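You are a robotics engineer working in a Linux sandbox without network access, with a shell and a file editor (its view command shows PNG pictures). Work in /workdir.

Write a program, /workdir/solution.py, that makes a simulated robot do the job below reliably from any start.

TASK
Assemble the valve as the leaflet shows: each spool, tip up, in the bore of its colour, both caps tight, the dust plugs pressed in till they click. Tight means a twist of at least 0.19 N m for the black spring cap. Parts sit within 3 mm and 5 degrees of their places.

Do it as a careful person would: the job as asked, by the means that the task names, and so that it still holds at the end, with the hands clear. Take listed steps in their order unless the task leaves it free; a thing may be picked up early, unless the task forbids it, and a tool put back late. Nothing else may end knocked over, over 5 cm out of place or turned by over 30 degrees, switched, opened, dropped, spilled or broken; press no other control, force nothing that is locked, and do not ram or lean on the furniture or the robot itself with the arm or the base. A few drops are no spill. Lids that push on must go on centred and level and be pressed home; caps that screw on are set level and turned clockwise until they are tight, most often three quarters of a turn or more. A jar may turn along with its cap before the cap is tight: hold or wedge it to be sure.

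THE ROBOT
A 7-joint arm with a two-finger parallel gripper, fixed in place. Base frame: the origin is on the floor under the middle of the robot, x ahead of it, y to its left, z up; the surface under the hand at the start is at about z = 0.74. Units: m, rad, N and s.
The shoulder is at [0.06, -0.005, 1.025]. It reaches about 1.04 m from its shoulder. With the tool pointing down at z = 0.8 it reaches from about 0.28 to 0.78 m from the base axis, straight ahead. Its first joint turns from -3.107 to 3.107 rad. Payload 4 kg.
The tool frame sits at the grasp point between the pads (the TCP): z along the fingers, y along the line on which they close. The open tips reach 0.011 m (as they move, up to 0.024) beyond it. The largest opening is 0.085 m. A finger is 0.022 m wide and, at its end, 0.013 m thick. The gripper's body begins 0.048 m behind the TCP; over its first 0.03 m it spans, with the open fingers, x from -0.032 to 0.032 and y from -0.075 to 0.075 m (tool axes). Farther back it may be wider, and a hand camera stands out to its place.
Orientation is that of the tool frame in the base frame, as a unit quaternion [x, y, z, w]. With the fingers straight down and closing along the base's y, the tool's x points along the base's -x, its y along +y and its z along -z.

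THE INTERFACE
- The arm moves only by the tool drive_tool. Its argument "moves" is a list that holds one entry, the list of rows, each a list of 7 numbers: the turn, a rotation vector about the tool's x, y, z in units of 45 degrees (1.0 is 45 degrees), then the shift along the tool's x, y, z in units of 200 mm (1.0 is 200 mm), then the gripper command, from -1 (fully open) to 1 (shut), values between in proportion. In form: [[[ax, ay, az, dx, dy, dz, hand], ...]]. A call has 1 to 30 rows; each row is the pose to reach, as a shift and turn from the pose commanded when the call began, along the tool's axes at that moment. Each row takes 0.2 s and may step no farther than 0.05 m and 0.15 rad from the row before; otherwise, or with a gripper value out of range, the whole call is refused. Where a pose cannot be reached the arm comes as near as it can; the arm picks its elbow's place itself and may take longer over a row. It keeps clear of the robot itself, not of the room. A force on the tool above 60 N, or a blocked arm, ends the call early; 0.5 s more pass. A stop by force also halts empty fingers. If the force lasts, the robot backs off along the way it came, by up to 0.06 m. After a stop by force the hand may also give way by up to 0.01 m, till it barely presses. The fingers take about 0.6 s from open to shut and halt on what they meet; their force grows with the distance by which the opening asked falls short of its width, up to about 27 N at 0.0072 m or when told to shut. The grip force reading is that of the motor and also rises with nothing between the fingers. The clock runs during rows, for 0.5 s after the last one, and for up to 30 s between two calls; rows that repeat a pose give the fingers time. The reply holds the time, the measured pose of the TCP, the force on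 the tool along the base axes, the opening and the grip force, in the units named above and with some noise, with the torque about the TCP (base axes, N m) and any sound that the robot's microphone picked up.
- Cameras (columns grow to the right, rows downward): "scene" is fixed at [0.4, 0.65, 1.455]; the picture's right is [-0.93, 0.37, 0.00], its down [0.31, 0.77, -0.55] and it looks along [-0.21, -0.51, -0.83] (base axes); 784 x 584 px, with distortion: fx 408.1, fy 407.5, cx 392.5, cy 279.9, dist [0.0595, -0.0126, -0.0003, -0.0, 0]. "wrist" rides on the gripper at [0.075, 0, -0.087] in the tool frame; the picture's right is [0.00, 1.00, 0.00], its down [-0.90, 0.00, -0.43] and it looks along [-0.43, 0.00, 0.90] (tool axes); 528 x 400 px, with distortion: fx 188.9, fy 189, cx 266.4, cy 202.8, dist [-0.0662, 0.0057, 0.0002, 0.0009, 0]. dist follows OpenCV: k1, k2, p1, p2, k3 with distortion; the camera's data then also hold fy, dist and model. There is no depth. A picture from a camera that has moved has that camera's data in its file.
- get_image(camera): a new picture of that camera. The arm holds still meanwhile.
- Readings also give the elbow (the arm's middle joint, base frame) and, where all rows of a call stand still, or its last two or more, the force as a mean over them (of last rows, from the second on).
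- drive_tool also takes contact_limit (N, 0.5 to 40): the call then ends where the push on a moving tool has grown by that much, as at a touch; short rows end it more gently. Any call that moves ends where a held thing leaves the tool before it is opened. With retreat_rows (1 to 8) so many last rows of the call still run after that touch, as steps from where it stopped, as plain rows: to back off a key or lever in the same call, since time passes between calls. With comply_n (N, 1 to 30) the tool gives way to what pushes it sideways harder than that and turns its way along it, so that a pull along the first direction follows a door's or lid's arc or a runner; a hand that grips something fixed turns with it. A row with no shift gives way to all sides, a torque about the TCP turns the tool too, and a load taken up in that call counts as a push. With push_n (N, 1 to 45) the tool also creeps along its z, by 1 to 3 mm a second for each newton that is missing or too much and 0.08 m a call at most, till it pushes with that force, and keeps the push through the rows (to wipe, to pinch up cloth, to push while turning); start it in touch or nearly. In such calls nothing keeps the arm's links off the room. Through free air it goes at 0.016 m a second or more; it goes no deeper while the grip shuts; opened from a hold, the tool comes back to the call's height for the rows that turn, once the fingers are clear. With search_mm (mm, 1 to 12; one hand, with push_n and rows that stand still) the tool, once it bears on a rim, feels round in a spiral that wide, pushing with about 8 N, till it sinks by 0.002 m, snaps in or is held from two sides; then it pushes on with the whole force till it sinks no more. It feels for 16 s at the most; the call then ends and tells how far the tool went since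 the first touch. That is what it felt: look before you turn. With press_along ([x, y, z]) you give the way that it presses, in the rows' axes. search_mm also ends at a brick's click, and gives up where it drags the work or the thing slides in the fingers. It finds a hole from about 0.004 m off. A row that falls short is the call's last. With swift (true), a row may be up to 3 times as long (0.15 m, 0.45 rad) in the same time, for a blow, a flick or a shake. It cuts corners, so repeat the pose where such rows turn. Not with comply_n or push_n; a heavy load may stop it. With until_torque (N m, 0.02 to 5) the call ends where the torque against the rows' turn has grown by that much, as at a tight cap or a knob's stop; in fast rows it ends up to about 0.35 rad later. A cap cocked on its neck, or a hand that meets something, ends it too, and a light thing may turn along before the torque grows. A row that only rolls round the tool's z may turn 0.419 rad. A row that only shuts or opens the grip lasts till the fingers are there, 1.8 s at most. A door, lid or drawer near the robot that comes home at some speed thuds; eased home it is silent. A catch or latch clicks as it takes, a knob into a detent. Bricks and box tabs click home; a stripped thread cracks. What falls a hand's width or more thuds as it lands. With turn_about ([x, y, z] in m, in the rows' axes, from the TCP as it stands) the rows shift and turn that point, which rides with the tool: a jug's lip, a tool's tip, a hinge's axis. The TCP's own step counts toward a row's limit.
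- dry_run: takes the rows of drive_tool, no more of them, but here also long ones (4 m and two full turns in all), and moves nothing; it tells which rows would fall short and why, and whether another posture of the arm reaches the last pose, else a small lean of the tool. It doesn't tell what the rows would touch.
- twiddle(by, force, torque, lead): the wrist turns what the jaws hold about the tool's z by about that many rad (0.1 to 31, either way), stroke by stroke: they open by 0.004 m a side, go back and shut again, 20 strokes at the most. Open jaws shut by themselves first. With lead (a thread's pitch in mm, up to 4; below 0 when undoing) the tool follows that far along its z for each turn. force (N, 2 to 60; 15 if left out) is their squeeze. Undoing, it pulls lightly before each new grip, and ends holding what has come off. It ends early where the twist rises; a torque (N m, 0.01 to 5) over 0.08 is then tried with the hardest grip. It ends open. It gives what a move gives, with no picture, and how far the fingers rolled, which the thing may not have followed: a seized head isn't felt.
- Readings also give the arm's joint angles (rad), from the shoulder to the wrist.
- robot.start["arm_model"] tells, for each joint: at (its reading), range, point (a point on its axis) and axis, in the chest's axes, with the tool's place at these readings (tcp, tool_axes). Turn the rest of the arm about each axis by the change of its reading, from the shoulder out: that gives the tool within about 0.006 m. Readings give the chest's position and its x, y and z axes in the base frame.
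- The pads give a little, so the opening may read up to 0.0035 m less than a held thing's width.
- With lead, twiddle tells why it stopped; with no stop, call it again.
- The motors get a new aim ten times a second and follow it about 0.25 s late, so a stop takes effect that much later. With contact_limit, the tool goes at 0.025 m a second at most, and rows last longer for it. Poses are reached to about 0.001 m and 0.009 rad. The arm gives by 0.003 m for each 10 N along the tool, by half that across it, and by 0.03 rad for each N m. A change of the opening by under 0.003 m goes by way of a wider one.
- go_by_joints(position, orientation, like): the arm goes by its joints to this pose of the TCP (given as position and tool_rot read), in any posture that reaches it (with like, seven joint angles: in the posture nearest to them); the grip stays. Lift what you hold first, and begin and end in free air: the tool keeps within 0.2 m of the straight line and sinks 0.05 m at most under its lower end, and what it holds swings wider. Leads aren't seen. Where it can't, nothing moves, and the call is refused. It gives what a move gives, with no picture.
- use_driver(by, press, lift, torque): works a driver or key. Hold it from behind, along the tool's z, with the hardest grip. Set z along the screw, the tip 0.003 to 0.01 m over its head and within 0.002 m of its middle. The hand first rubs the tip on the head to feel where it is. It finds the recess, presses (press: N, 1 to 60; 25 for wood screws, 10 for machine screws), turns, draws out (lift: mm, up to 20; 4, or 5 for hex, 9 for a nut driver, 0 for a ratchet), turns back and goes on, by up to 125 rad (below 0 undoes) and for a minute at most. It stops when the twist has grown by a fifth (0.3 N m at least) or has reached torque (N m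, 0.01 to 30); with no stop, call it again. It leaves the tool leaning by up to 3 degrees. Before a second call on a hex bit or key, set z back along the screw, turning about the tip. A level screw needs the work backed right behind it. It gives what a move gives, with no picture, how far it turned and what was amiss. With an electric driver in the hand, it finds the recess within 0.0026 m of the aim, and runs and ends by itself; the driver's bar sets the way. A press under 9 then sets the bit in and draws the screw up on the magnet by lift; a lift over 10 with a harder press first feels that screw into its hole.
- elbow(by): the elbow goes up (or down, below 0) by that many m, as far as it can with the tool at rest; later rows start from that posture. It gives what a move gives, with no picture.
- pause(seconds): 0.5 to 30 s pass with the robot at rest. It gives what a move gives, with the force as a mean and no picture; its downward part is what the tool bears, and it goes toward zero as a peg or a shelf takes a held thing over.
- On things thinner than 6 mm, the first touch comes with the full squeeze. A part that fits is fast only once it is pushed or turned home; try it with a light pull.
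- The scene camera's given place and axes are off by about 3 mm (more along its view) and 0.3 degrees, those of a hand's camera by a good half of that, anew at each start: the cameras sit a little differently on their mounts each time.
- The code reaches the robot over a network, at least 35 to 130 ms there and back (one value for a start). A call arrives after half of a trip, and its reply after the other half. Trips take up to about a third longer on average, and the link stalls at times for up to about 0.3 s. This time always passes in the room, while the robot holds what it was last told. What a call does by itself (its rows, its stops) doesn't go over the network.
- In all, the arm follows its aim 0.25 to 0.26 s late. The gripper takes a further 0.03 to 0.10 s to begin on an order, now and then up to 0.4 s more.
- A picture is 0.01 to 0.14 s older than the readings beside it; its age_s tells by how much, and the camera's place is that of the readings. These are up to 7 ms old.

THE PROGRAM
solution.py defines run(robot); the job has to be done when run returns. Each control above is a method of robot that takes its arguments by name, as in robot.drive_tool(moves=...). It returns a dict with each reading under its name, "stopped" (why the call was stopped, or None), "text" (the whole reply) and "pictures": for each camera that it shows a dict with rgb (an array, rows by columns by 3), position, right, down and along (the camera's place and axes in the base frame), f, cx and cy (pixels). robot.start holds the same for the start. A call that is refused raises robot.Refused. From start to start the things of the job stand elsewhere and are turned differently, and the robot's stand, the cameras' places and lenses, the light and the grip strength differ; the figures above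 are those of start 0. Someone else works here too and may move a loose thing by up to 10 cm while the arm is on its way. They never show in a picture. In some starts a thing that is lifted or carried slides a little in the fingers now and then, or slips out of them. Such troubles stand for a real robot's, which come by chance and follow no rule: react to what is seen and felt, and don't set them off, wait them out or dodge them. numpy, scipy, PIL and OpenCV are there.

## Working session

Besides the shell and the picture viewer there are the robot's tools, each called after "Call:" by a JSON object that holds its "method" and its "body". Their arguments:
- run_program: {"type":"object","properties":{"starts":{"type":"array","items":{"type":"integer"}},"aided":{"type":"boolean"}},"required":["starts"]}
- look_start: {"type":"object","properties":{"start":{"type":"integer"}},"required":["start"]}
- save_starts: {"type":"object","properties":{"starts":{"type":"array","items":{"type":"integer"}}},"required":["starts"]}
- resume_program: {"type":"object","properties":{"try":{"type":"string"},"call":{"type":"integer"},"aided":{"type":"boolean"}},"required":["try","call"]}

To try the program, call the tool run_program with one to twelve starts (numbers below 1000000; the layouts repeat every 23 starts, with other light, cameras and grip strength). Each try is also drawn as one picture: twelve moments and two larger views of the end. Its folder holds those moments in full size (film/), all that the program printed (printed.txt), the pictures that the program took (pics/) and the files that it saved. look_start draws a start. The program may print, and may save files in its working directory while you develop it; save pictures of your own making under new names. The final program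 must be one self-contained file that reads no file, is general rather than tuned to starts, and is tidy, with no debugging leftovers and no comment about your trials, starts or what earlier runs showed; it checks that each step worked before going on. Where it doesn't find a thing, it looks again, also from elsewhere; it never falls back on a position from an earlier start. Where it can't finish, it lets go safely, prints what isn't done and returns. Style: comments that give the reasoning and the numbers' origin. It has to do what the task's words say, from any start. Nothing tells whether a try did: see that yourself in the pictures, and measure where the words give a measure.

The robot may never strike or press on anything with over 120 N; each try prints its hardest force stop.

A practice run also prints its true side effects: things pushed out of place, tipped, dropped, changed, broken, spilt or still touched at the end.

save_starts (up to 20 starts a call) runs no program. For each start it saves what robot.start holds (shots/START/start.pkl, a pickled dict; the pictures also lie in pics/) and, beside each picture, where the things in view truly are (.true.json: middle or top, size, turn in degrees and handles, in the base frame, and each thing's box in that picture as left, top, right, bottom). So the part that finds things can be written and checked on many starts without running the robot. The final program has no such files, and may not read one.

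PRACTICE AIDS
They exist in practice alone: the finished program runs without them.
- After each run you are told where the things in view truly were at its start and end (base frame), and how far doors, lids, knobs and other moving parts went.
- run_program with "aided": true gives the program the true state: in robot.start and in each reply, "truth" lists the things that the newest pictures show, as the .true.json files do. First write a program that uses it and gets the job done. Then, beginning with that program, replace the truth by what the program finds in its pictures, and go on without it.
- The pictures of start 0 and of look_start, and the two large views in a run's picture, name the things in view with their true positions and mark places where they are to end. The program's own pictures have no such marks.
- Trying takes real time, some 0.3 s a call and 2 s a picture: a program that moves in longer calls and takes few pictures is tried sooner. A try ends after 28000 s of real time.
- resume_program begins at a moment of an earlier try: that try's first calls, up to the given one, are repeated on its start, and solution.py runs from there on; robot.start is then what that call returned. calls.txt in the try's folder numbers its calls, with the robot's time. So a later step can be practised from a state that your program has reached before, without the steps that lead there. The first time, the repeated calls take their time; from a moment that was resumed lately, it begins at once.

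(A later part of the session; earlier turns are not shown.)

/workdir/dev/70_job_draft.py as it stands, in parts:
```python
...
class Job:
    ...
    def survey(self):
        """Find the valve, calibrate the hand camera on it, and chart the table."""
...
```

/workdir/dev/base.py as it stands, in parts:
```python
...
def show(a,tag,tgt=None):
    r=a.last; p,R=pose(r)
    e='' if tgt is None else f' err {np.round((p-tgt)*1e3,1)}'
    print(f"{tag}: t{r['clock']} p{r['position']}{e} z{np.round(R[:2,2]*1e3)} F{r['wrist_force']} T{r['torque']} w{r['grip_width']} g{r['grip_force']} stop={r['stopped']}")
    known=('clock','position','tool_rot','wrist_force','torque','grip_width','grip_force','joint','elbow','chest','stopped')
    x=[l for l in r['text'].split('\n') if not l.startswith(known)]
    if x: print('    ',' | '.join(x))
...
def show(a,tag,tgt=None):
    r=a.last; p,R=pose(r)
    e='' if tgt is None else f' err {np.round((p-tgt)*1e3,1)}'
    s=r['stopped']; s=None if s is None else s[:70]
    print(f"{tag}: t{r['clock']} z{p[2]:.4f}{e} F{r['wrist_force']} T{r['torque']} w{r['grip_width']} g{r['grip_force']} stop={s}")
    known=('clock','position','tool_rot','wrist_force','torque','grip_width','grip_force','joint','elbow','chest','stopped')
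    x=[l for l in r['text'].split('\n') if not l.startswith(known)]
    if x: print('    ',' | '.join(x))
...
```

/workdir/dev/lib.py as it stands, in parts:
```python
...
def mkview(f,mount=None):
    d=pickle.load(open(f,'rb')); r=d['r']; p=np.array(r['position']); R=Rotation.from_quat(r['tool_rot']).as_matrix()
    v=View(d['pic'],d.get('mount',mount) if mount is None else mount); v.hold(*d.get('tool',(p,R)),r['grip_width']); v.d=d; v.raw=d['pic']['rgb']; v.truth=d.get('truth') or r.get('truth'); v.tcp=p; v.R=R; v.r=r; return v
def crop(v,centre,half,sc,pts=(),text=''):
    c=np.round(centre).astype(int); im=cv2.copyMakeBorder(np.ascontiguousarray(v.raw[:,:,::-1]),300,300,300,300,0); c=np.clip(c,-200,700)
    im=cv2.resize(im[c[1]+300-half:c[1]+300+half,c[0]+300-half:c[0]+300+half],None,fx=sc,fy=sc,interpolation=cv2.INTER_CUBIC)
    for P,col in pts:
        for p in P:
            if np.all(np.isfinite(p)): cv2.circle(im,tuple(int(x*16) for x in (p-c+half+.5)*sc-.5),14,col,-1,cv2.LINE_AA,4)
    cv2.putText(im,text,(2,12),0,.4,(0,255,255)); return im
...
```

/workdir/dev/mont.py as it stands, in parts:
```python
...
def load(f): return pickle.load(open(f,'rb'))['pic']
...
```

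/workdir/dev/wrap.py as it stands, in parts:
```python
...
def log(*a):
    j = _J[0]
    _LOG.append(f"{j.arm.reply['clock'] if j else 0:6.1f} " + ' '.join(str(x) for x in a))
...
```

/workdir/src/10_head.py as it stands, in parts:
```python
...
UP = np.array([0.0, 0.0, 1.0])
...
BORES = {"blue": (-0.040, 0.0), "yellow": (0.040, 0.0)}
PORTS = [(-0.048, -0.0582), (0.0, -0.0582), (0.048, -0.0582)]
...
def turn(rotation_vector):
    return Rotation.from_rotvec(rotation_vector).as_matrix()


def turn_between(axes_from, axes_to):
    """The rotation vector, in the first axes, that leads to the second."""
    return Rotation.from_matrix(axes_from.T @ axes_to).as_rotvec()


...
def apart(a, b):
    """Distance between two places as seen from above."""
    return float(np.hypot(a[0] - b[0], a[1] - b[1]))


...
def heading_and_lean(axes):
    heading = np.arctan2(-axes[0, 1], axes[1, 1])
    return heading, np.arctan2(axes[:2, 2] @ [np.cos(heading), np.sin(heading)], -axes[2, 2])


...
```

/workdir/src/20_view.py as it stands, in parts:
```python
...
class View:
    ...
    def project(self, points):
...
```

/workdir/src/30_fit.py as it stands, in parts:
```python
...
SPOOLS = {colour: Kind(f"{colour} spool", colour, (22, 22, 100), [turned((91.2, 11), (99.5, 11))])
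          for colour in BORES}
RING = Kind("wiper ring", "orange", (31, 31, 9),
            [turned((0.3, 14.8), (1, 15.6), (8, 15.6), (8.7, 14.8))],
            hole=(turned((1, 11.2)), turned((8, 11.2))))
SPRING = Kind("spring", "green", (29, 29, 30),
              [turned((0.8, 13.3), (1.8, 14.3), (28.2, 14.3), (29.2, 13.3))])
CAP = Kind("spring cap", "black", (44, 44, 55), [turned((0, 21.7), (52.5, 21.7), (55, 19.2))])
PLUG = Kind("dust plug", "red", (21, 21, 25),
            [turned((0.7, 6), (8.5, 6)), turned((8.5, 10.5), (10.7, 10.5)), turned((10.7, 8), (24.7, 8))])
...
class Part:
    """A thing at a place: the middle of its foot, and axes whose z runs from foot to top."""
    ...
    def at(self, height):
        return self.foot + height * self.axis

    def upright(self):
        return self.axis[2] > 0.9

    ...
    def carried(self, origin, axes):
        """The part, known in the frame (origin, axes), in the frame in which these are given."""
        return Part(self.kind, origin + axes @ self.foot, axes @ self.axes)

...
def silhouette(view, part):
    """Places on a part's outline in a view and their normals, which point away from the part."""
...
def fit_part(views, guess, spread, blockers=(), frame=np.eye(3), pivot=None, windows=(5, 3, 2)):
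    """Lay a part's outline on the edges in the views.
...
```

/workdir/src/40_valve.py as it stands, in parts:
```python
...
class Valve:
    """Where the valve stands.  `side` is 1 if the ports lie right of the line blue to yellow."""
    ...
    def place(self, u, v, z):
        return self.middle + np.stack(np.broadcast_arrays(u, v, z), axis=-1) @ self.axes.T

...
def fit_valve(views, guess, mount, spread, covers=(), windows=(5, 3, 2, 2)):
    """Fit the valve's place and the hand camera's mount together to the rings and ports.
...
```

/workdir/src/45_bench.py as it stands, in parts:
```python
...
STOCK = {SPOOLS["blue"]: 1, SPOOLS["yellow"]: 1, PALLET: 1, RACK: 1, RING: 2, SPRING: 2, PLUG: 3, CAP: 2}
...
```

```bash
cd /workdir && for s in 14 15 16; do echo -n "#### $s "; grep -E "=====|FAILED|DROPPED|MOVED|EMPTY|TOUCH|TROUBLE|left the tool|Traceback" runs/014_start$s/log.txt | sed -E "s/ +/ /g; s/^ ?[0-9.]+ //; s/===== /| /" | cut -c1-50 | tr '\n' ' '; echo; done
show(){ awk -v a=$2 -v b=$3 '$1>=a && $1<=b' runs/014_start$1/log.txt | grep -v "STAGE\|fit_valve\|keys" | sed -E "s/\{'push_n.*\} / SEARCH /; s/err\[[^]]*\]//; s/ +/ /g" | cut -c1-130; }
grep -n "=====" runs/014_start7/log.txt | tail -2; show 7 160 215; grep "=====" runs/014_start12/log.txt | tail -1;  show 12 435 475
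```

```text
#### 14 | blue spool | yellow spool | wiper ring EMPTY | wiper ring FAILED | spring | spring | spring cap | spring cap | dust plug | dust plug | dust plug 
#### 15 | blue spool d20 z0.8854 err[-50. 188.41 -64.16] F[ 0.3 -0.2 -1 DROPPED TROUBLE dropped | yellow spool | wiper ring | wiper ring FAILED FAILED | spring | spring | spring cap | spring cap | dust plug | dust plug | dust plug 
#### 16 | blue spool | yellow spool | wiper ring | wiper ring | spring | spring | spring cap | spring cap | dust plug | dust plug | dust plug 
109: 121.0 ===== wiper ring
166: 178.5 ===== wiper ring
 160.3 d17 z0.8987 foot[-1.24 -0.56 12.37] Fh[ 0.01 -0.09 0. ] w0.03 
 160.3 pic 25
 160.3 measure -> <wiper ring [-1.36 0.14 23.35] ax[1.84 1.05] m0.90 s0.79>
 160.3 OFFSET [0. 0. 0.]
 161.9 d3 z0.8886 foot[-1.41 -0.09 2.27] Fh[ 0.07 -0.19 -0.3 ] w0.03 
 163.0 d2 z0.8886 foot[0.6 0.23 2.27] Fh[-0.62 0.52 -0.1 ] w0.03 
 173.4 d5 SEARCH z0.8589 foot[ 1.43 -0.29 -27.47] Fh[ 0.81 -0.71 6.18] w0.03 stopped in row 5: it sank and bears again, or is h th
 174.9 d4 z0.8615 foot[ 1.45 -0.27 -24.88] Fh[-0.62 -0.23 0.02] w0.03 
 174.9 pic 26
 174.9 measure -> <wiper ring [-1.18 0.07 25.89] ax[1.89 1.06] m0.28 s0.80>
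 176.2 d1 z0.8615 foot[ 1.62 -0.22 -24.87] Fh[-0.11 0.04 -0.13] w0.0411 
 178.5 d8 z0.9208 F[-0.11 -0.19 0.36] w0.0411 
 178.5 pic 27
 178.5 result <wiper ring [275.81 572.85 835.82] ax[-0. -0.] m0.35 s1.00> [0.06 0.25 0.82]
 178.5 ===== wiper ring
 178.5 plan_grip -> <grip [247.76 821.59 768.51] sw-0 lean-28.0 op47 room37.5>
 183.4 d17 z0.8960 F[ 0.09 -0.03 0.14] w0.047 
 183.4 pic 28
 188.9 d11 {'contact_limit': 6} z0.7873 F[-0.1 -0.1 -0.1] w0.047 
 190.6 d5 {'contact_limit': 6} z0.7681 F[-0.1 0.3 0.2] w0.047 
 191.6 d2 z0.7688 F[-0.04 0.15 -0.07] w0.047 
 192.7 d2 z0.7681 F[-0.8 -0.4 0.2] w0.047 
 192.7 pic 29
 192.7 preclose <wiper ring [249.21 826.5 740.33] ax[-0. -0.] m0.79 s1.00> <wiper ring [249.01 826.69 740.81] ax[-0. -0.] m0.00 s0
 194.0 d1 z0.7681 F[-0.08 -0.3 0.39] w0.0307 
 194.0 pic 30
 194.0 held <wiper ring [-9.63 -0. 26.14] ax[470.55 2.04] m0.00 s0.00>
 194.0 measure -> <wiper ring [-9.59 0.06 26.29] ax[470.49 2.07] m0.67 s0.85>
 196.1 d6 z0.7990 F[-0.3 0.7 -0.5] w0.0307 
 196.1 >> carry [332.35 516.06 835. ]
 196.1 plan_placing -> <grip [330.58 512.69 862.6 ] sw0 lean-28.1 op41 room4.7>
 201.7 d23 z0.8998 foot[-0.3 0.15 11.2 ] Fh[ 0.02 -0.04 -0.04] w0.0307 
 201.7 pic 31
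 201.7 measure -> <wiper ring [-10.83 0.28 27.95] ax[470.48 2.04] m0.70 s0.85>
 201.7 OFFSET [0. 0. 0.]
 203.3 d3 z0.8903 foot[0.28 0.34 1.7 ] Fh[-0.67 0.21 -0.2 ] w0.0307 
 206.0 d5 SEARCH z0.8789 foot[ 0.73 -0.26 -9.68] Fh[ 1.8 -0.19 4.55] w0.0307 stopped in row 5: it sank and bears again, or is h th
 207.4 d4 z0.8810 foot[ 0.67 -0.38 -7.57] Fh[ 0.34 -0.25 -0.02] w0.0307 
 207.4 pic 32
 207.4 measure -> <wiper ring [-10.54 0.27 27.38] ax[470.48 2.03] m0.61 s0.85>
 207.4 FAILED
 209.8 d7 z0.9009 foot[-0.54 -0.21 12.33] Fh[ 0.14 -0.22 0.22] w0.0307 
 209.8 pic 33
 209.8 measure -> <wiper ring [-10.03 0.24 26.6 ] ax[470.5 2.03] m0.62 s0.85>
 209.8 OFFSET [0. 0. 0.]
 211.4 d3 z0.8900 foot[-0.07 -0.23 1.4 ] Fh[-0.44 -0.45 1.1 ] w0.0307 
 415.4 ===== spring cap
 436.8 d18 z0.9327 foot[-0.94 -0.32 10.84] Fh[ 0.25 -0.19 -1.12] w0.0423 
 436.8 pic 52
 436.8 measure -> <spring cap [ 0.05 0.4 51.09] ax[-1.98 -2.18] m0.78 s0.69>
 436.8 OFFSET [0. 0. 0.]
 438.3 d3 z0.9231 foot[-1.32 0.5 1.24] Fh[-0.34 -0.21 -0.8 ] w0.0423 
 439.3 d2 z0.9242 foot[-0.17 0.14 2.34] Fh[-0.22 -0.6 -0.8 ] w0.0423 
 458.9 d5 SEARCH z0.8827 foot[ -0.04 0.12 -39.16] Fh[-0.12 -0.2 5.99] w0.0423 the tool went since the first touch: [-0.0001, -0.00
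 460.2 d4 z0.8827 foot[ -0.04 0.12 -39.16] Fh[-5.95 -1.2 3.41] w0.0423 
 460.2 pic 53
 460.2 measure -> <spring cap [ 2.4 0.62 49.06] ax[-2.07 -2.31] m0.78 s0.68>
 460.2 FAILED
 463.5 d12 z0.9312 foot[ 4.61 -0.07 9.34] Fh[-0.03 0.22 -1.29] w0.0423 
 463.5 pic 54
 463.5 measure -> <spring cap [-0.1 0.44 51.2 ] ax[-2.15 -2.16] m0.75 s0.69>
 463.5 OFFSET [0. 0. 0.]
 465.0 d3 z0.9251 foot[4.15 0.08 3.24] Fh[0.66 0.64 5.8 ] w0.0423 
 465.9 d2 z0.9202 foot[ 1.43 0.95 -1.66] Fh[ 0.09 0.05 -0.9 ] w0.0423 
 466.9 d2 z0.9235 foot[0.11 0.61 1.64] Fh[ 0.1 -0.17 -1. ] w0.0423 
```

```bash
cd /workdir && cat > dev/stage.py <<'E'
# usage: stage.py out.png half scale run:start:pic ...   (crops round the TCP with the held part's outline)
exec(open('dev/lib.py').read())
KINDS={k.name:k for k in STOCK}
half,sc=int(sys.argv[2]),float(sys.argv[3]); ims=[]
for a in sys.argv[4:]:
    r,s,ns=a.split(':')
    for n in ns.split(','):
        v=mkview(f'runs/{int(r):03d}_start{s}/{int(n):03d}.pkl'); pts=[]
        if v.d['held'] and sc>2:
            k,f,ax=v.d['held']; p=Part(KINDS[k],f,ax).carried(*v.d['tool']); pts=[(v.project(silhouette(v,p)[0])[::2],(255,255,0))]
        ims.append(crop(v,(266,225),half,sc,pts,text=f'{s}:{n}'))
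cols=max(1,1600//ims[0].shape[1]); ims+=[ims[0]*0]*(-len(ims)%cols)
cv2.imwrite(sys.argv[1],np.vstack([np.hstack(ims[i:i+cols]) for i in range(0,len(ims),cols)]))
E
cat > dev/show.sh <<'E'
#!/bin/bash
# show.sh run start t0 t1
awk -v a=$3 -v b=$4 '$1>=a && $1<=b' /workdir/runs/$(printf %03d $((10#$1)))_start$2/log.txt | grep -v "STAGE\|keys" | sed -E "s/\{'push_n.*\} / PUSH /; s/\{'contact_limit': ([0-9.]+)\}/cl\1/; s/ +/ /g; s/stopped in row/row/" | cut -c1-${5:-130}
E
chmod +x dev/show.sh; grep -E "=====|pic|FAILED" runs/014_start6/log.txt | tail -12 | tr -s ' ' | tr '\n' ';'; echo; grep -E "=====|pic|TOUCH" runs/014_start1/log.txt | awk '$1>240 && $1<330' | tr -s ' ' | tr '\n' ';'; echo;  dev/show.sh 14 1 265 300 | grep -v pic | head -14; dev/show.sh 14 12 415 436
```

```text
 206.2 pic 31; 215.0 pic 32; 216.3 pic 33; 222.7 pic 34; 246.1 pic 35; 246.1 FAILED; 248.2 pic 36; 270.0 pic 37; 270.0 FAILED; 272.2 pic 38; 294.2 pic 39; 294.2 FAILED;
 259.6 pic 35; 263.3 pic 36; 263.3 ===== spring; 268.3 pic 37; 273.9 TOUCH; 275.7 pic 38; 278.2 pic 39; 284.7 TOUCH; 286.5 pic 40; 289.3 pic 41; 294.8 TOUCH; 296.6 pic 42; 299.2 pic 43; 305.7 TOUCH; 307.5 pic 44; 314.5 pic 45; 318.5 pic 46; 322.5 pic 47; 326.7 pic 48;
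 268.3 d20 z0.8949 err[-7.78 -0.89 -2.1 ] F[ 0.09 0.04 -0.25] w0.045 
 273.9 d11 cl6 z0.7912 err[-8.95 -1.26 4.2 ] F[ 0.5 -0.9 -1.2] w0.045 row 11: the force on the tool changed b 
 273.9 TOUCH
 275.7 d6 z0.8968 err[-7.88 -1.09 -0.2 ] F[-0.13 -0.14 0.76] w0.045 
 275.7 plan_grip -> <grip [-11.37 657.2 766.9 ] sw0 lean0.0 op45 room47.3>
 278.2 d8 z0.8973 err[-7.63 -0.6 0.3 ] F[-0.03 0.06 -0.13] w0.045 
 283.4 d11 cl6 z0.7907 err[-8.47 -0.54 3.7 ] F[ 0.8 -1.6 4.9] w0.0458 
 284.7 d6 cl6 z0.7903 err[-8.27 -0.24 23.48] F[-0.8 -0.5 2.5] w0.0451 row 3: the force on the tool changed by 
 284.7 TOUCH
 286.5 d6 z0.8963 err[-7.73 -0.9 -0.7 ] F[ 0.15 -0.27 0.57] w0.0451 
 286.5 plan_grip -> <grip [-11.84 657.76 766.74] sw0 lean0.0 op45 room47.2>
 289.3 d8 z0.8957 err[-8.06 -1.06 -1.3 ] F[0.05 0.07 0.12] w0.0451 
 294.8 d11 cl6 z0.7912 err[-8.4 -0.9 4.2] F[-0.1 0. 1.1] w0.0451 row 11: the force on the tool changed b 
 294.8 TOUCH
 415.4 d6 z0.9216 err[-0.5 0. -0.4] F[ 0.11 0.09 -0.03] w0.0543 
 415.4 pic 48
 415.4 result <spring cap [275.09 501.86 824.45] ax[-0. -0.] m0.71 s1.00> [-0.08 -0.09 -6.55]
 415.4 ===== spring cap
 415.4 plan_grip -> <grip [434.23 280.09 787.95] sw-0 lean0.0 op60 room59.2>
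 421.7 d27 z0.8967 err[ 0.07 -0.19 -0.3 ] F[-0.07 -0.06 -0.02] w0.0603 
 421.7 pic 49
 426.4 d9 cl6 z0.8067 err[ 0.2 -0.76 -0.3 ] F[-0.3 0.1 -0.4] w0.0603 
 428.0 d5 cl6 z0.7879 err[-0.2 -0.56 -0.02] F[-0.2 0.3 0.3] w0.0603 
 429.0 d2 z0.7882 err[-0.2 -0.46 0.28] F[-0.05 -0.15 -0.15] w0.0603 
 429.0 pic 50
 429.0 preclose <spring cap [434.6 280.33 739.82] ax[-0. 0.] m0.85 s0.82> <spring cap [434.6 280.66 740.2 ] ax[-0. -0.] m0.00 s0.0
 430.8 d1 z0.7882 err[-0.1 -0.46 0.28] F[0.16 0.12 0.18] w0.0429 
 430.8 pic 51
 430.8 held <spring cap [-0.08 0. 47.86] ax[-2.1 -2.23] m0.00 s0.00>
 430.8 measure -> <spring cap [-0.18 0.42 47.89] ax[-2.13 -2.16] m0.50 s0.68>
 432.6 d6 z0.8181 err[ 0.9 -0.26 0.18] F[ 0.2 0.1 -0.8] w0.0429 
 432.6 >> carry [331.76 445.41 831. ]
 432.6 plan_placing -> <grip [331.86 445.57 878.86] sw0 lean0.1 op54 room12.5>
```

```bash
cd /workdir && python3 dev/stage.py view/a.png 53 3 14:7:29,30,31,32,33 14:6:32,33,34,35,36 14:12:50,51,52,53,48
```

```text
(no output)
```

View /workdir/view/a.png

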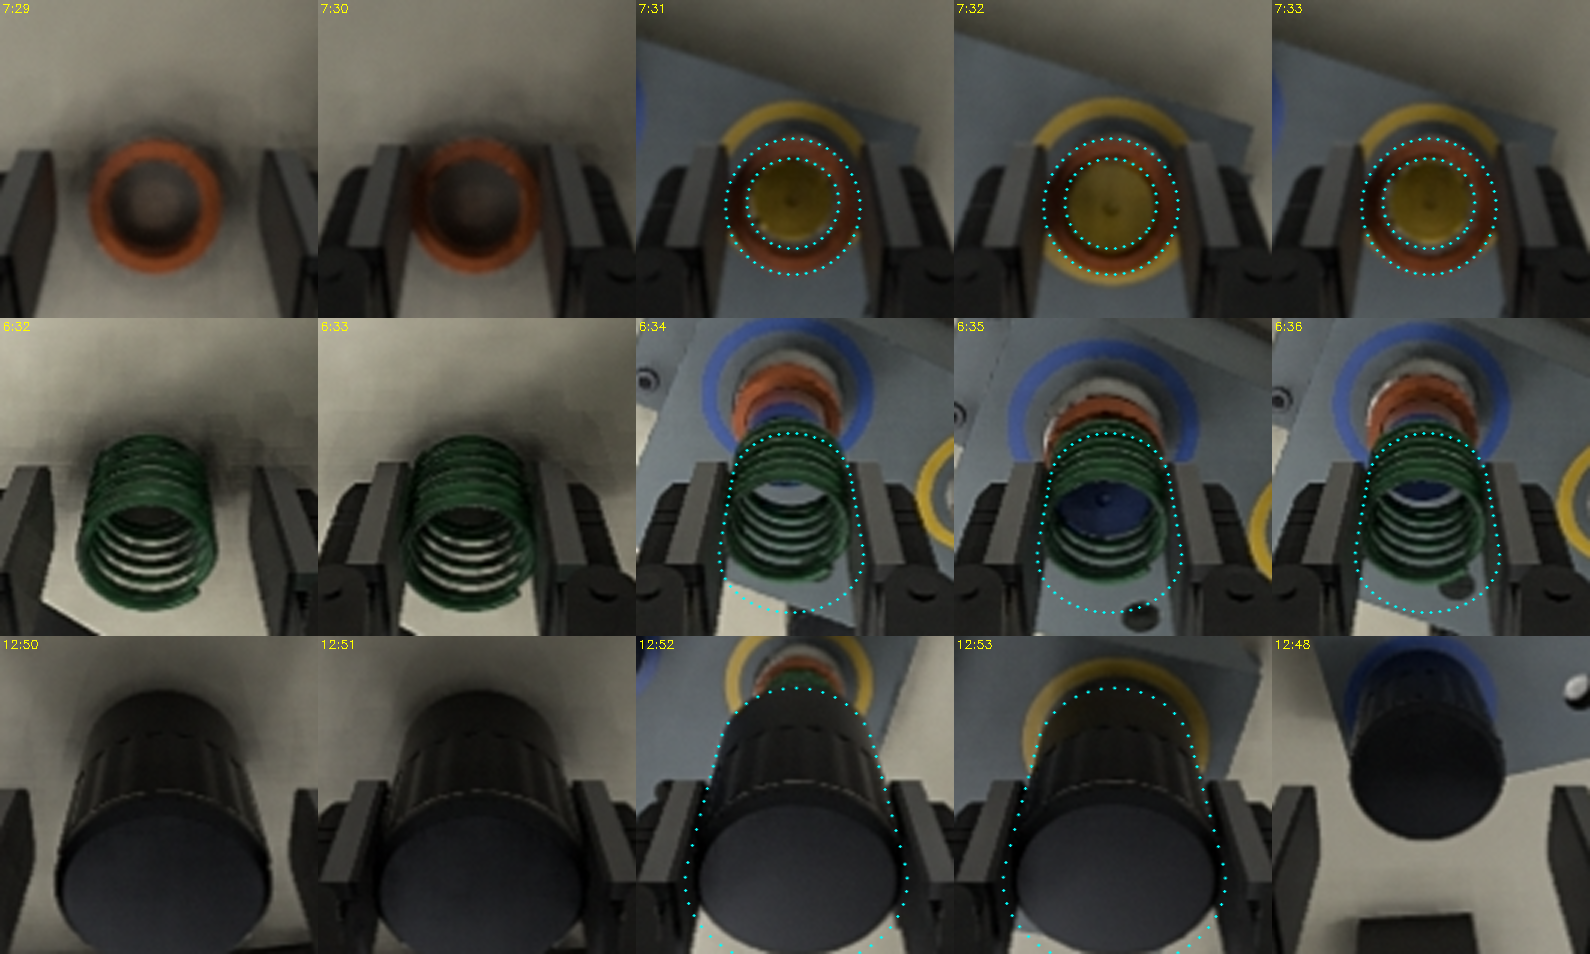

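```bash
cd /workdir && cat > dev/t11.py <<'E'
exec(open('dev/lib.py').read())
KINDS={k.name:k for k in STOCK}
KN={'red':PLUG,'ora':RING,'gre':SPRING,'bla':CAP,'blu':SPOOLS['blue'],'yel':SPOOLS['yellow']}
for d in sorted(glob.glob('runs/014_start*')):
    o=d[9:]+': '; last=None
    for f in sorted(glob.glob(d+'/0*.pkl')):
        D=pickle.load(open(f,'rb'))
        if not D['held']: continue
        k,ft,ax=D['held']; p=Part(KINDS[k],ft,ax).carried(*D['tool']); T=D['truth']; T=T['things'] if isinstance(T,dict) else T
        t=[t for t in T if KN.get(t['name'][:3]) is p.kind]
        if not t: continue
        t=min(t,key=lambda t:np.linalg.norm(p.middle-t['centre'])); e=(np.array(t['centre'])-p.middle)@turn(heading_and_lean(D['tool'][1])[0]*UP)*1e3
        if t['tilt']>1 or abs(e[2])>1.8: o+=f" {f[-7:-4]} {k[-4:]} t{t['tilt']} {np.round(e).astype(int)};"
    print(o)
E
python3 dev/t11.py
```

```text
start1:  023 ring t1 [2 1 3]; 029 ring t0 [0 2 2]; 035 ring t1 [4 1 4];
start12:  052  cap t0 [ 1  1 -4]; 053  cap t0 [ 0  1 -4]; 054  cap t0 [ 1  1 -4]; 055  cap t0 [ 0  1 -4]; 056  cap t0 [ 1  1 -4]; 057  cap t0 [ 0  1 -4];
start13: 
start14:  031 ring t3 [-1 -1  0]; 032 ring t13 [ 1 -1  0]; 033 ring t13 [0 0 0];
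start15:  016 pool t0 [-1  0  3]; 017 pool t0 [-1  0  3]; 035 ring t10 [0 0 0]; 036 ring t11 [-1 -1  0]; 037 ring t6 [-1  0  0]; 038 ring t6 [ 0 -1  1]; 050 ring t0 [0 0 5]; 051 ring t1 [ 0 -1  4];
start16: 
start5: 
start6:  034 ring t1 [ 0 -1 -9]; 035 ring t1 [-1 -2 -9]; 036 ring t1 [ 0 -2 -9]; 037 ring t2 [ 0 -1 -9]; 038 ring t1 [ 0 -1 -8]; 039 ring t5 [ 0 -2 -3];
start7:  032 ring t5 [1 0 0]; 033 ring t5 [ 1 -1 -1]; 034 ring t26 [2 0 1]; 035 ring t26 [ 2 -1  0]; 036 ring t21 [2 0 1];
start8:  038 ring t1 [ 0 -2 -2]; 039 ring t3 [ 0 -2 -3]; 040 ring t3 [ 0 -1 -2]; 041 ring t0 [ 0 -1 -2];
```

```bash
cd /workdir && cat > dev/t12.py <<'E'
exec(open('dev/lib.py').read())
import re
KINDS={k.name:k for k in STOCK}
for d in sorted(glob.glob('runs/014_start*')):
    L=open(d+'/log.txt').read().split('\n'); print(d[9:], end=' ')
    for i,l in enumerate(L):
        if 'STAGE in' in l:
            n=int(L[i+1].split()[-1]); v=mkview(f'{d}/{n:03d}.pkl'); D=v.d; k,ft,ax=D['held']; kind=KINDS[k]
            if kind is not PLUG and kind is not SPOOLS['blue']: continue
            tcp,tool=D['tool']; p=Part(kind,ft,ax).carried(tcp,tool); H=turn(heading_and_lean(tool)[0]*UP); V=Valve(*D['valve'])
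            seats=[V.place(*s,0) for s in PORTS+list(BORES.values())]; seat=min(seats,key=lambda s:apart(s,p.foot))
            fitted=[Part(KINDS[a],b,c) for a,b,c in D['fitted']]
            V2,_,m=fit_valve([v],V,D['mount'],[0]*6+[.002,.002,0],fitted+[p],(3,2,2))
            q=fit_part([v],p,[.002,.002,.0002,0,0,0],frame=H)
            ref=p.at(kind.height*.9)
            print(f"\n   {k[-4:]} bias",((ref-seat)@H*1e3)[:2],'valve',((V2.middle-V.middle)@H*1e3)[:2],'part',((q.foot-p.foot)@H*1e3)[:2],'rest',((q.at(kind.height*.9)-seat-V2.middle+V.middle)@H*1e3)[:2], f'{q.match:.2f}',end='')
    print('  mount',D['mount']*1e3)
E
python3 dev/t12.py
```

```text
start1 
   pool bias [ 0.29 -0.12] valve [-0.1   0.21] part [0.86 0.38] rest [1.25 0.05] 0.68
   plug bias [-0.1  -0.46] valve [-0.12  0.07] part [0.27 0.35] rest [ 0.29 -0.17] 0.87
   plug bias [-0.21 -0.38] valve [-0.21 -0.06] part [-0.17  0.62] rest [-0.17  0.3 ] 0.94
   plug bias [-0.28 -0.75] valve [ 0.14 -0.23] part [0.88 1.24] rest [0.46 0.73] 0.58  mount [ 0.64 -0.87  0.45  0.71  2.11 -0.96]
start12 
   pool bias [0.03 0.03] valve [-0.03 -0.03] part [-0.08  0.2 ] rest [-0.02  0.26] 1.00  mount [-0.78  0.8  -2.92  1.99  2.54 -0.33]
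start13 
   pool bias [-0.12 -0.15] valve [-0.13  0.03] part [-0.31 -0.02] rest [-0.31 -0.2 ] 0.88
   plug bias [-0.01  0.09] valve [-0.02 -0.09] part [-0.1   0.39] rest [-0.1   0.57] 0.52
   plug bias [-0.41 -0.07] valve [ 0.02 -0.15] part [ 0.4  -0.06] rest [-0.03  0.01] 0.85
   plug bias [0.   0.02] valve [0.16 0.06] part [-0.11  0.13] rest [-0.26  0.09] 0.55  mount [-0.28 -1.55  2.85  0.55 -0.7  -1.32]
start14 
   pool bias [-0.66  0.07] valve [ 0.06 -0.11] part [ 0.54 -0.47] rest [-0.18 -0.3 ] 0.77
   plug bias [0.48 0.53] valve [ 0.16 -0.17] part [0. 0.] rest [0.32 0.7 ] 0.00
   plug bias [0.01 0.67] valve [ 0.19 -0.13] part [-0.05 -0.62] rest [-0.24  0.18] 0.77
   plug bias [-0.1   0.79] valve [ 0.15 -0.04] part [-0.09 -0.72] rest [-0.34  0.11] 0.47  mount [ 1.25 -0.76 -1.31  0.95  1.39  0.55]
start15 
   pool bias [ 0.97 -0.07] valve [ 0.13 -0.1 ] part [ 0.23 -0.28] rest [ 1.06 -0.25] 0.95
   plug bias [-0.14  0.44] valve [0.3  0.04] part [-0.45 -0.61] rest [-0.89 -0.21] 0.90
   plug bias [-0.41  0.22] valve [-0.19 -0.1 ] part [ 0.57 -0.46] rest [ 0.35 -0.13] 0.85
   plug bias [0.19 0.43] valve [0.23 0.08] part [ 0.04 -0.19] rest [-0.    0.16] 0.38  mount [-0.32 -0.8   0.91 -2.6   0.08  3.34]
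start16 
   pool bias [ 0.1  -0.18] valve [0.02 0.25] part [0.03 0.35] rest [ 0.12 -0.08] 0.96
   plug bias [ 0.19 -0.64] valve [ 0.03 -0.1 ] part [-0.18  0.53] rest [-0.01 -0.01] 0.91
   plug bias [-0.27 -0.35] valve [-0.2  -0.05] part [-0.06  0.41] rest [-0.12  0.11] 0.85
   plug bias [-0.16 -0.8 ] valve [-0.03 -0.24] part [0.98 1.14] rest [0.86 0.58] 0.22  mount [ 0.18 -0.8   1.35 -3.28  1.39 -0.95]
start5 
   pool bias [0.19 0.33] valve [-0.03  0.03] part [-0.77 -0.01] rest [-0.55  0.28] 0.98
   plug bias [-0.38  0.23] valve [-0.08  0.08] part [-1.01 -0.41] rest [-1.3  -0.25] 0.87
   plug bias [-0.38  0.1 ] valve [0.07 0.07] part [0.15 0.31] rest [-0.31  0.34] 0.84  mount [-0.85 -1.1  -2.34  0.02 -1.34 -2.46]
start6 
   pool bias [0.54 0.39] valve [ 0.06 -0.43] part [-0.19 -1.15] rest [ 0.29 -0.34] 0.84  mount [ 1.65 -0.03  0.24 -0.48  1.59 -2.57]
start7 
   pool bias [-0.68  0.09] valve [-0.17 -0.15] part [ 0.53 -0.02] rest [0.02 0.22] 1.00  mount [ 0.37  0.3  -0.04  2.31  1.39  1.12]
start8 
   pool bias [-0.3   0.65] valve [-0.11 -0.15] part [ 0.08 -0.85] rest [-0.11 -0.05] 0.98
   plug bias [0.04 0.51] valve [-0.07  0.04] part [-0.21 -0.67] rest [-0.11 -0.2 ] 0.73
   plug bias [-0.14  0.53] valve [-0.07 -0.06] part [-0.04 -0.58] rest [-0.11  0.01] 0.86
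   plug bias [-0.21  0.58] valve [-0.12 -0.16] part [ 0.05 -0.17] rest [-0.04  0.56] 0.83  mount [-0.13 -1.61 -2.02 -1.57 -3.64 -2.77]
```

```bash
cd /workdir && cat > dev/t13.py <<'E'
exec(open('dev/lib.py').read())
for d in sorted(glob.glob('runs/014_start*')):
    E=[];C=[]
    for f in sorted(glob.glob(d+'/0*.pkl')):
        D=pickle.load(open(f,'rb')); r=D['r']; p=np.array(r['position']); R=Rotation.from_quat(r['tool_rot']).as_matrix(); tcp,tool=D['tool']
        E.append([*((tcp-p)@R),*turn_between(R,tool)]); C.append((np.array(D['pic']['position'])-p)@R)
    E=np.array(E)*1e3; print(d[9:],np.median(E,0),'mad',np.median(abs(E-np.median(E,0)),0),'cam',np.median(C,0)*1e3)
S=pickle.load(open('shots/1/start.pkl','rb')); print(S['position'],S['tool_rot'],S['pictures']['wrist']['position'],S['pictures']['wrist']['right'])
print(r['position'],r['tool_rot'],D['pic']['position'])
E
python3 dev/t13.py
```

```text
start1 [-0.07 -1.13 -0.3   1.    0.13  0.31] mad [0.2  0.13 0.12 0.48 0.49 0.56] cam [ 75.4   -0.62 -87.7 ]
start12 [ 0.59 -0.43  0.08  1.57 -0.29  0.54] mad [0.13 0.13 0.13 0.51 0.4  0.49] cam [ 75.6    0.08 -87.6 ]
start13 [-0.03  0.65 -0.27 -0.04  0.79  0.44] mad [0.16 0.11 0.12 0.57 0.54 0.54] cam [ 74.71   0.43 -87.74]
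start14 [0.02 1.03 0.15 3.6  1.99 0.18] mad [0.12 0.14 0.12 0.75 0.56 0.5 ] cam [ 74.54   0.55 -87.8 ]
start15 [-0.54  0.59  0.12  1.84  1.05  0.14] mad [0.13 0.2  0.1  0.68 0.56 0.46] cam [ 74.64   0.18 -87.64]
start16 [-1.07 -1.23  0.03  1.15  0.6  -0.23] mad [0.16 0.12 0.11 0.79 0.57 0.42] cam [ 75.03  -0.71 -87.83]
start5 [ 1.33  0.04 -0.41 -0.37 -0.8  -1.09] mad [0.15 0.21 0.1  0.57 0.54 0.49] cam [ 75.61  -0.05 -87.64]
start6 [ 0.72  1.48  0.12 -1.53 -0.25  0.27] mad [0.17 0.11 0.12 0.46 0.49 0.49] cam [ 75.28   0.76 -87.75]
start7 [ 1.28  0.2  -0.03  1.43 -0.13  0.39] mad [0.12 0.14 0.17 0.61 0.48 0.53] cam [ 75.71   0.58 -87.7 ]
start8 [ 0.31  1.44  0.09 -0.75  1.74  0.76] mad [0.15 0.13 0.09 0.52 0.57 0.52] cam [ 74.77   0.7  -87.85]
[0.1571, 0.4133, 1.052] [0.0, 1.0, 0.0, 0.0] [0.08 0.41 1.14] [-0.  1.  0.]
[0.4003, 0.362, 0.9234] [0.916, 0.396, 0.064, -0.025] [0.44 0.41 1.02]
```

```bash
cd /workdir
grep -h "keys" runs/014_start1/log.txt | cut -c1-330 | sed 's/ above home.*//; s/^ *[0-9.]* *//' | sort | uniq -c; grep -h twiddle runs/014_start*/log.txt | sed -E "s/.*lead': 2\} \| //; s/fingers rolled: //; s/\[.*, ([0-9.]+)\]/z\1/; s/the twist at the wrist/tw/" | paste - - | cut -c1-150 ; grep -h "left the tool" runs/014_start5/calls.txt runs/014_start5/printed.txt | head -2 | cut -c1-400; python3 - <<'E'
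import pickle,glob
for f in sorted(glob.glob('/workdir/runs/014_start5/0*.pkl')):
    r=pickle.load(open(f,'rb'))['r']
    if r['stopped']: print(f[-7:],r['stopped'])
E
```

```text
      3 keys ['mean force', "joints allow a turn about the tool's z of", 'the tool went since the first touch', 'heard', 'stopped in row 5'] stopped in row 5: it sank and bears again, or is held from two sides; the commanded pose is now the measured one
      3 keys ['mean force', "joints allow a turn about the tool's z of", 'the tool went since the first touch', 'stopped in row 5'] stopped in row 5: it sank and bears again, or is held from two sides; the commanded pose is now the measured one
      4 keys ['mean force', "joints allow a turn about the tool's z of", 'the tool went since the first touch'] None
None | 12.008 | strokes: 5 z0.8747	tw rose to the torque asked for | 6.65 | strokes: 5 z0.8733
None | 12.008 | strokes: 5 z0.8744	tw rose to the torque asked for | 6.126 | strokes: 4 z0.8726
None | 12.008 | strokes: 5 z0.8802	tw rose to the torque asked for | 6.318 | strokes: 4 z0.882
None | 12.008 | strokes: 5 z0.8765	tw rose to the torque asked for | 6.318 | strokes: 4 z0.8748
None | 12.008 | strokes: 5 z0.8762	tw rose to the torque asked for | 6.475 | strokes: 4 z0.8752
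None | 12.008 | strokes: 5 z0.8767	tw rose to the torque asked for | 6.301 | strokes: 4 z0.875
None | 12.008 | strokes: 5 z0.8753	tw rose to the torque asked for | 6.318 | strokes: 4 z0.8738
None | 12.008 | strokes: 5 z0.8751	tw rose to the torque asked for | 6.807 | strokes: 5 z0.8734
None | 12.008 | strokes: 5 z0.8755	tw rose to the torque asked for | 6.318 | strokes: 4 z0.8734
None | 12.008 | strokes: 5 z0.8759	tw rose to the torque asked for | 5.952 | strokes: 4 z0.8748
None | 12.008 | strokes: 5 z0.8759	tw rose to the torque asked for | 6.632 | strokes: 5 z0.8752
None | 12.008 | strokes: 5 z0.8767	tw rose to the torque asked for | 6.301 | strokes: 4 z0.8765
None | 12.008 | strokes: 5 z0.8762	tw rose to the torque asked for | 6.318 | strokes: 4 z0.8749
None | 12.008 | strokes: 5 z0.8756	tw rose to the torque asked for | 6.301 | strokes: 4 z0.8738
None | 12.008 | strokes: 5 z0.8757	tw rose to the torque asked for | 6.318 | strokes: 4 z0.8746
```

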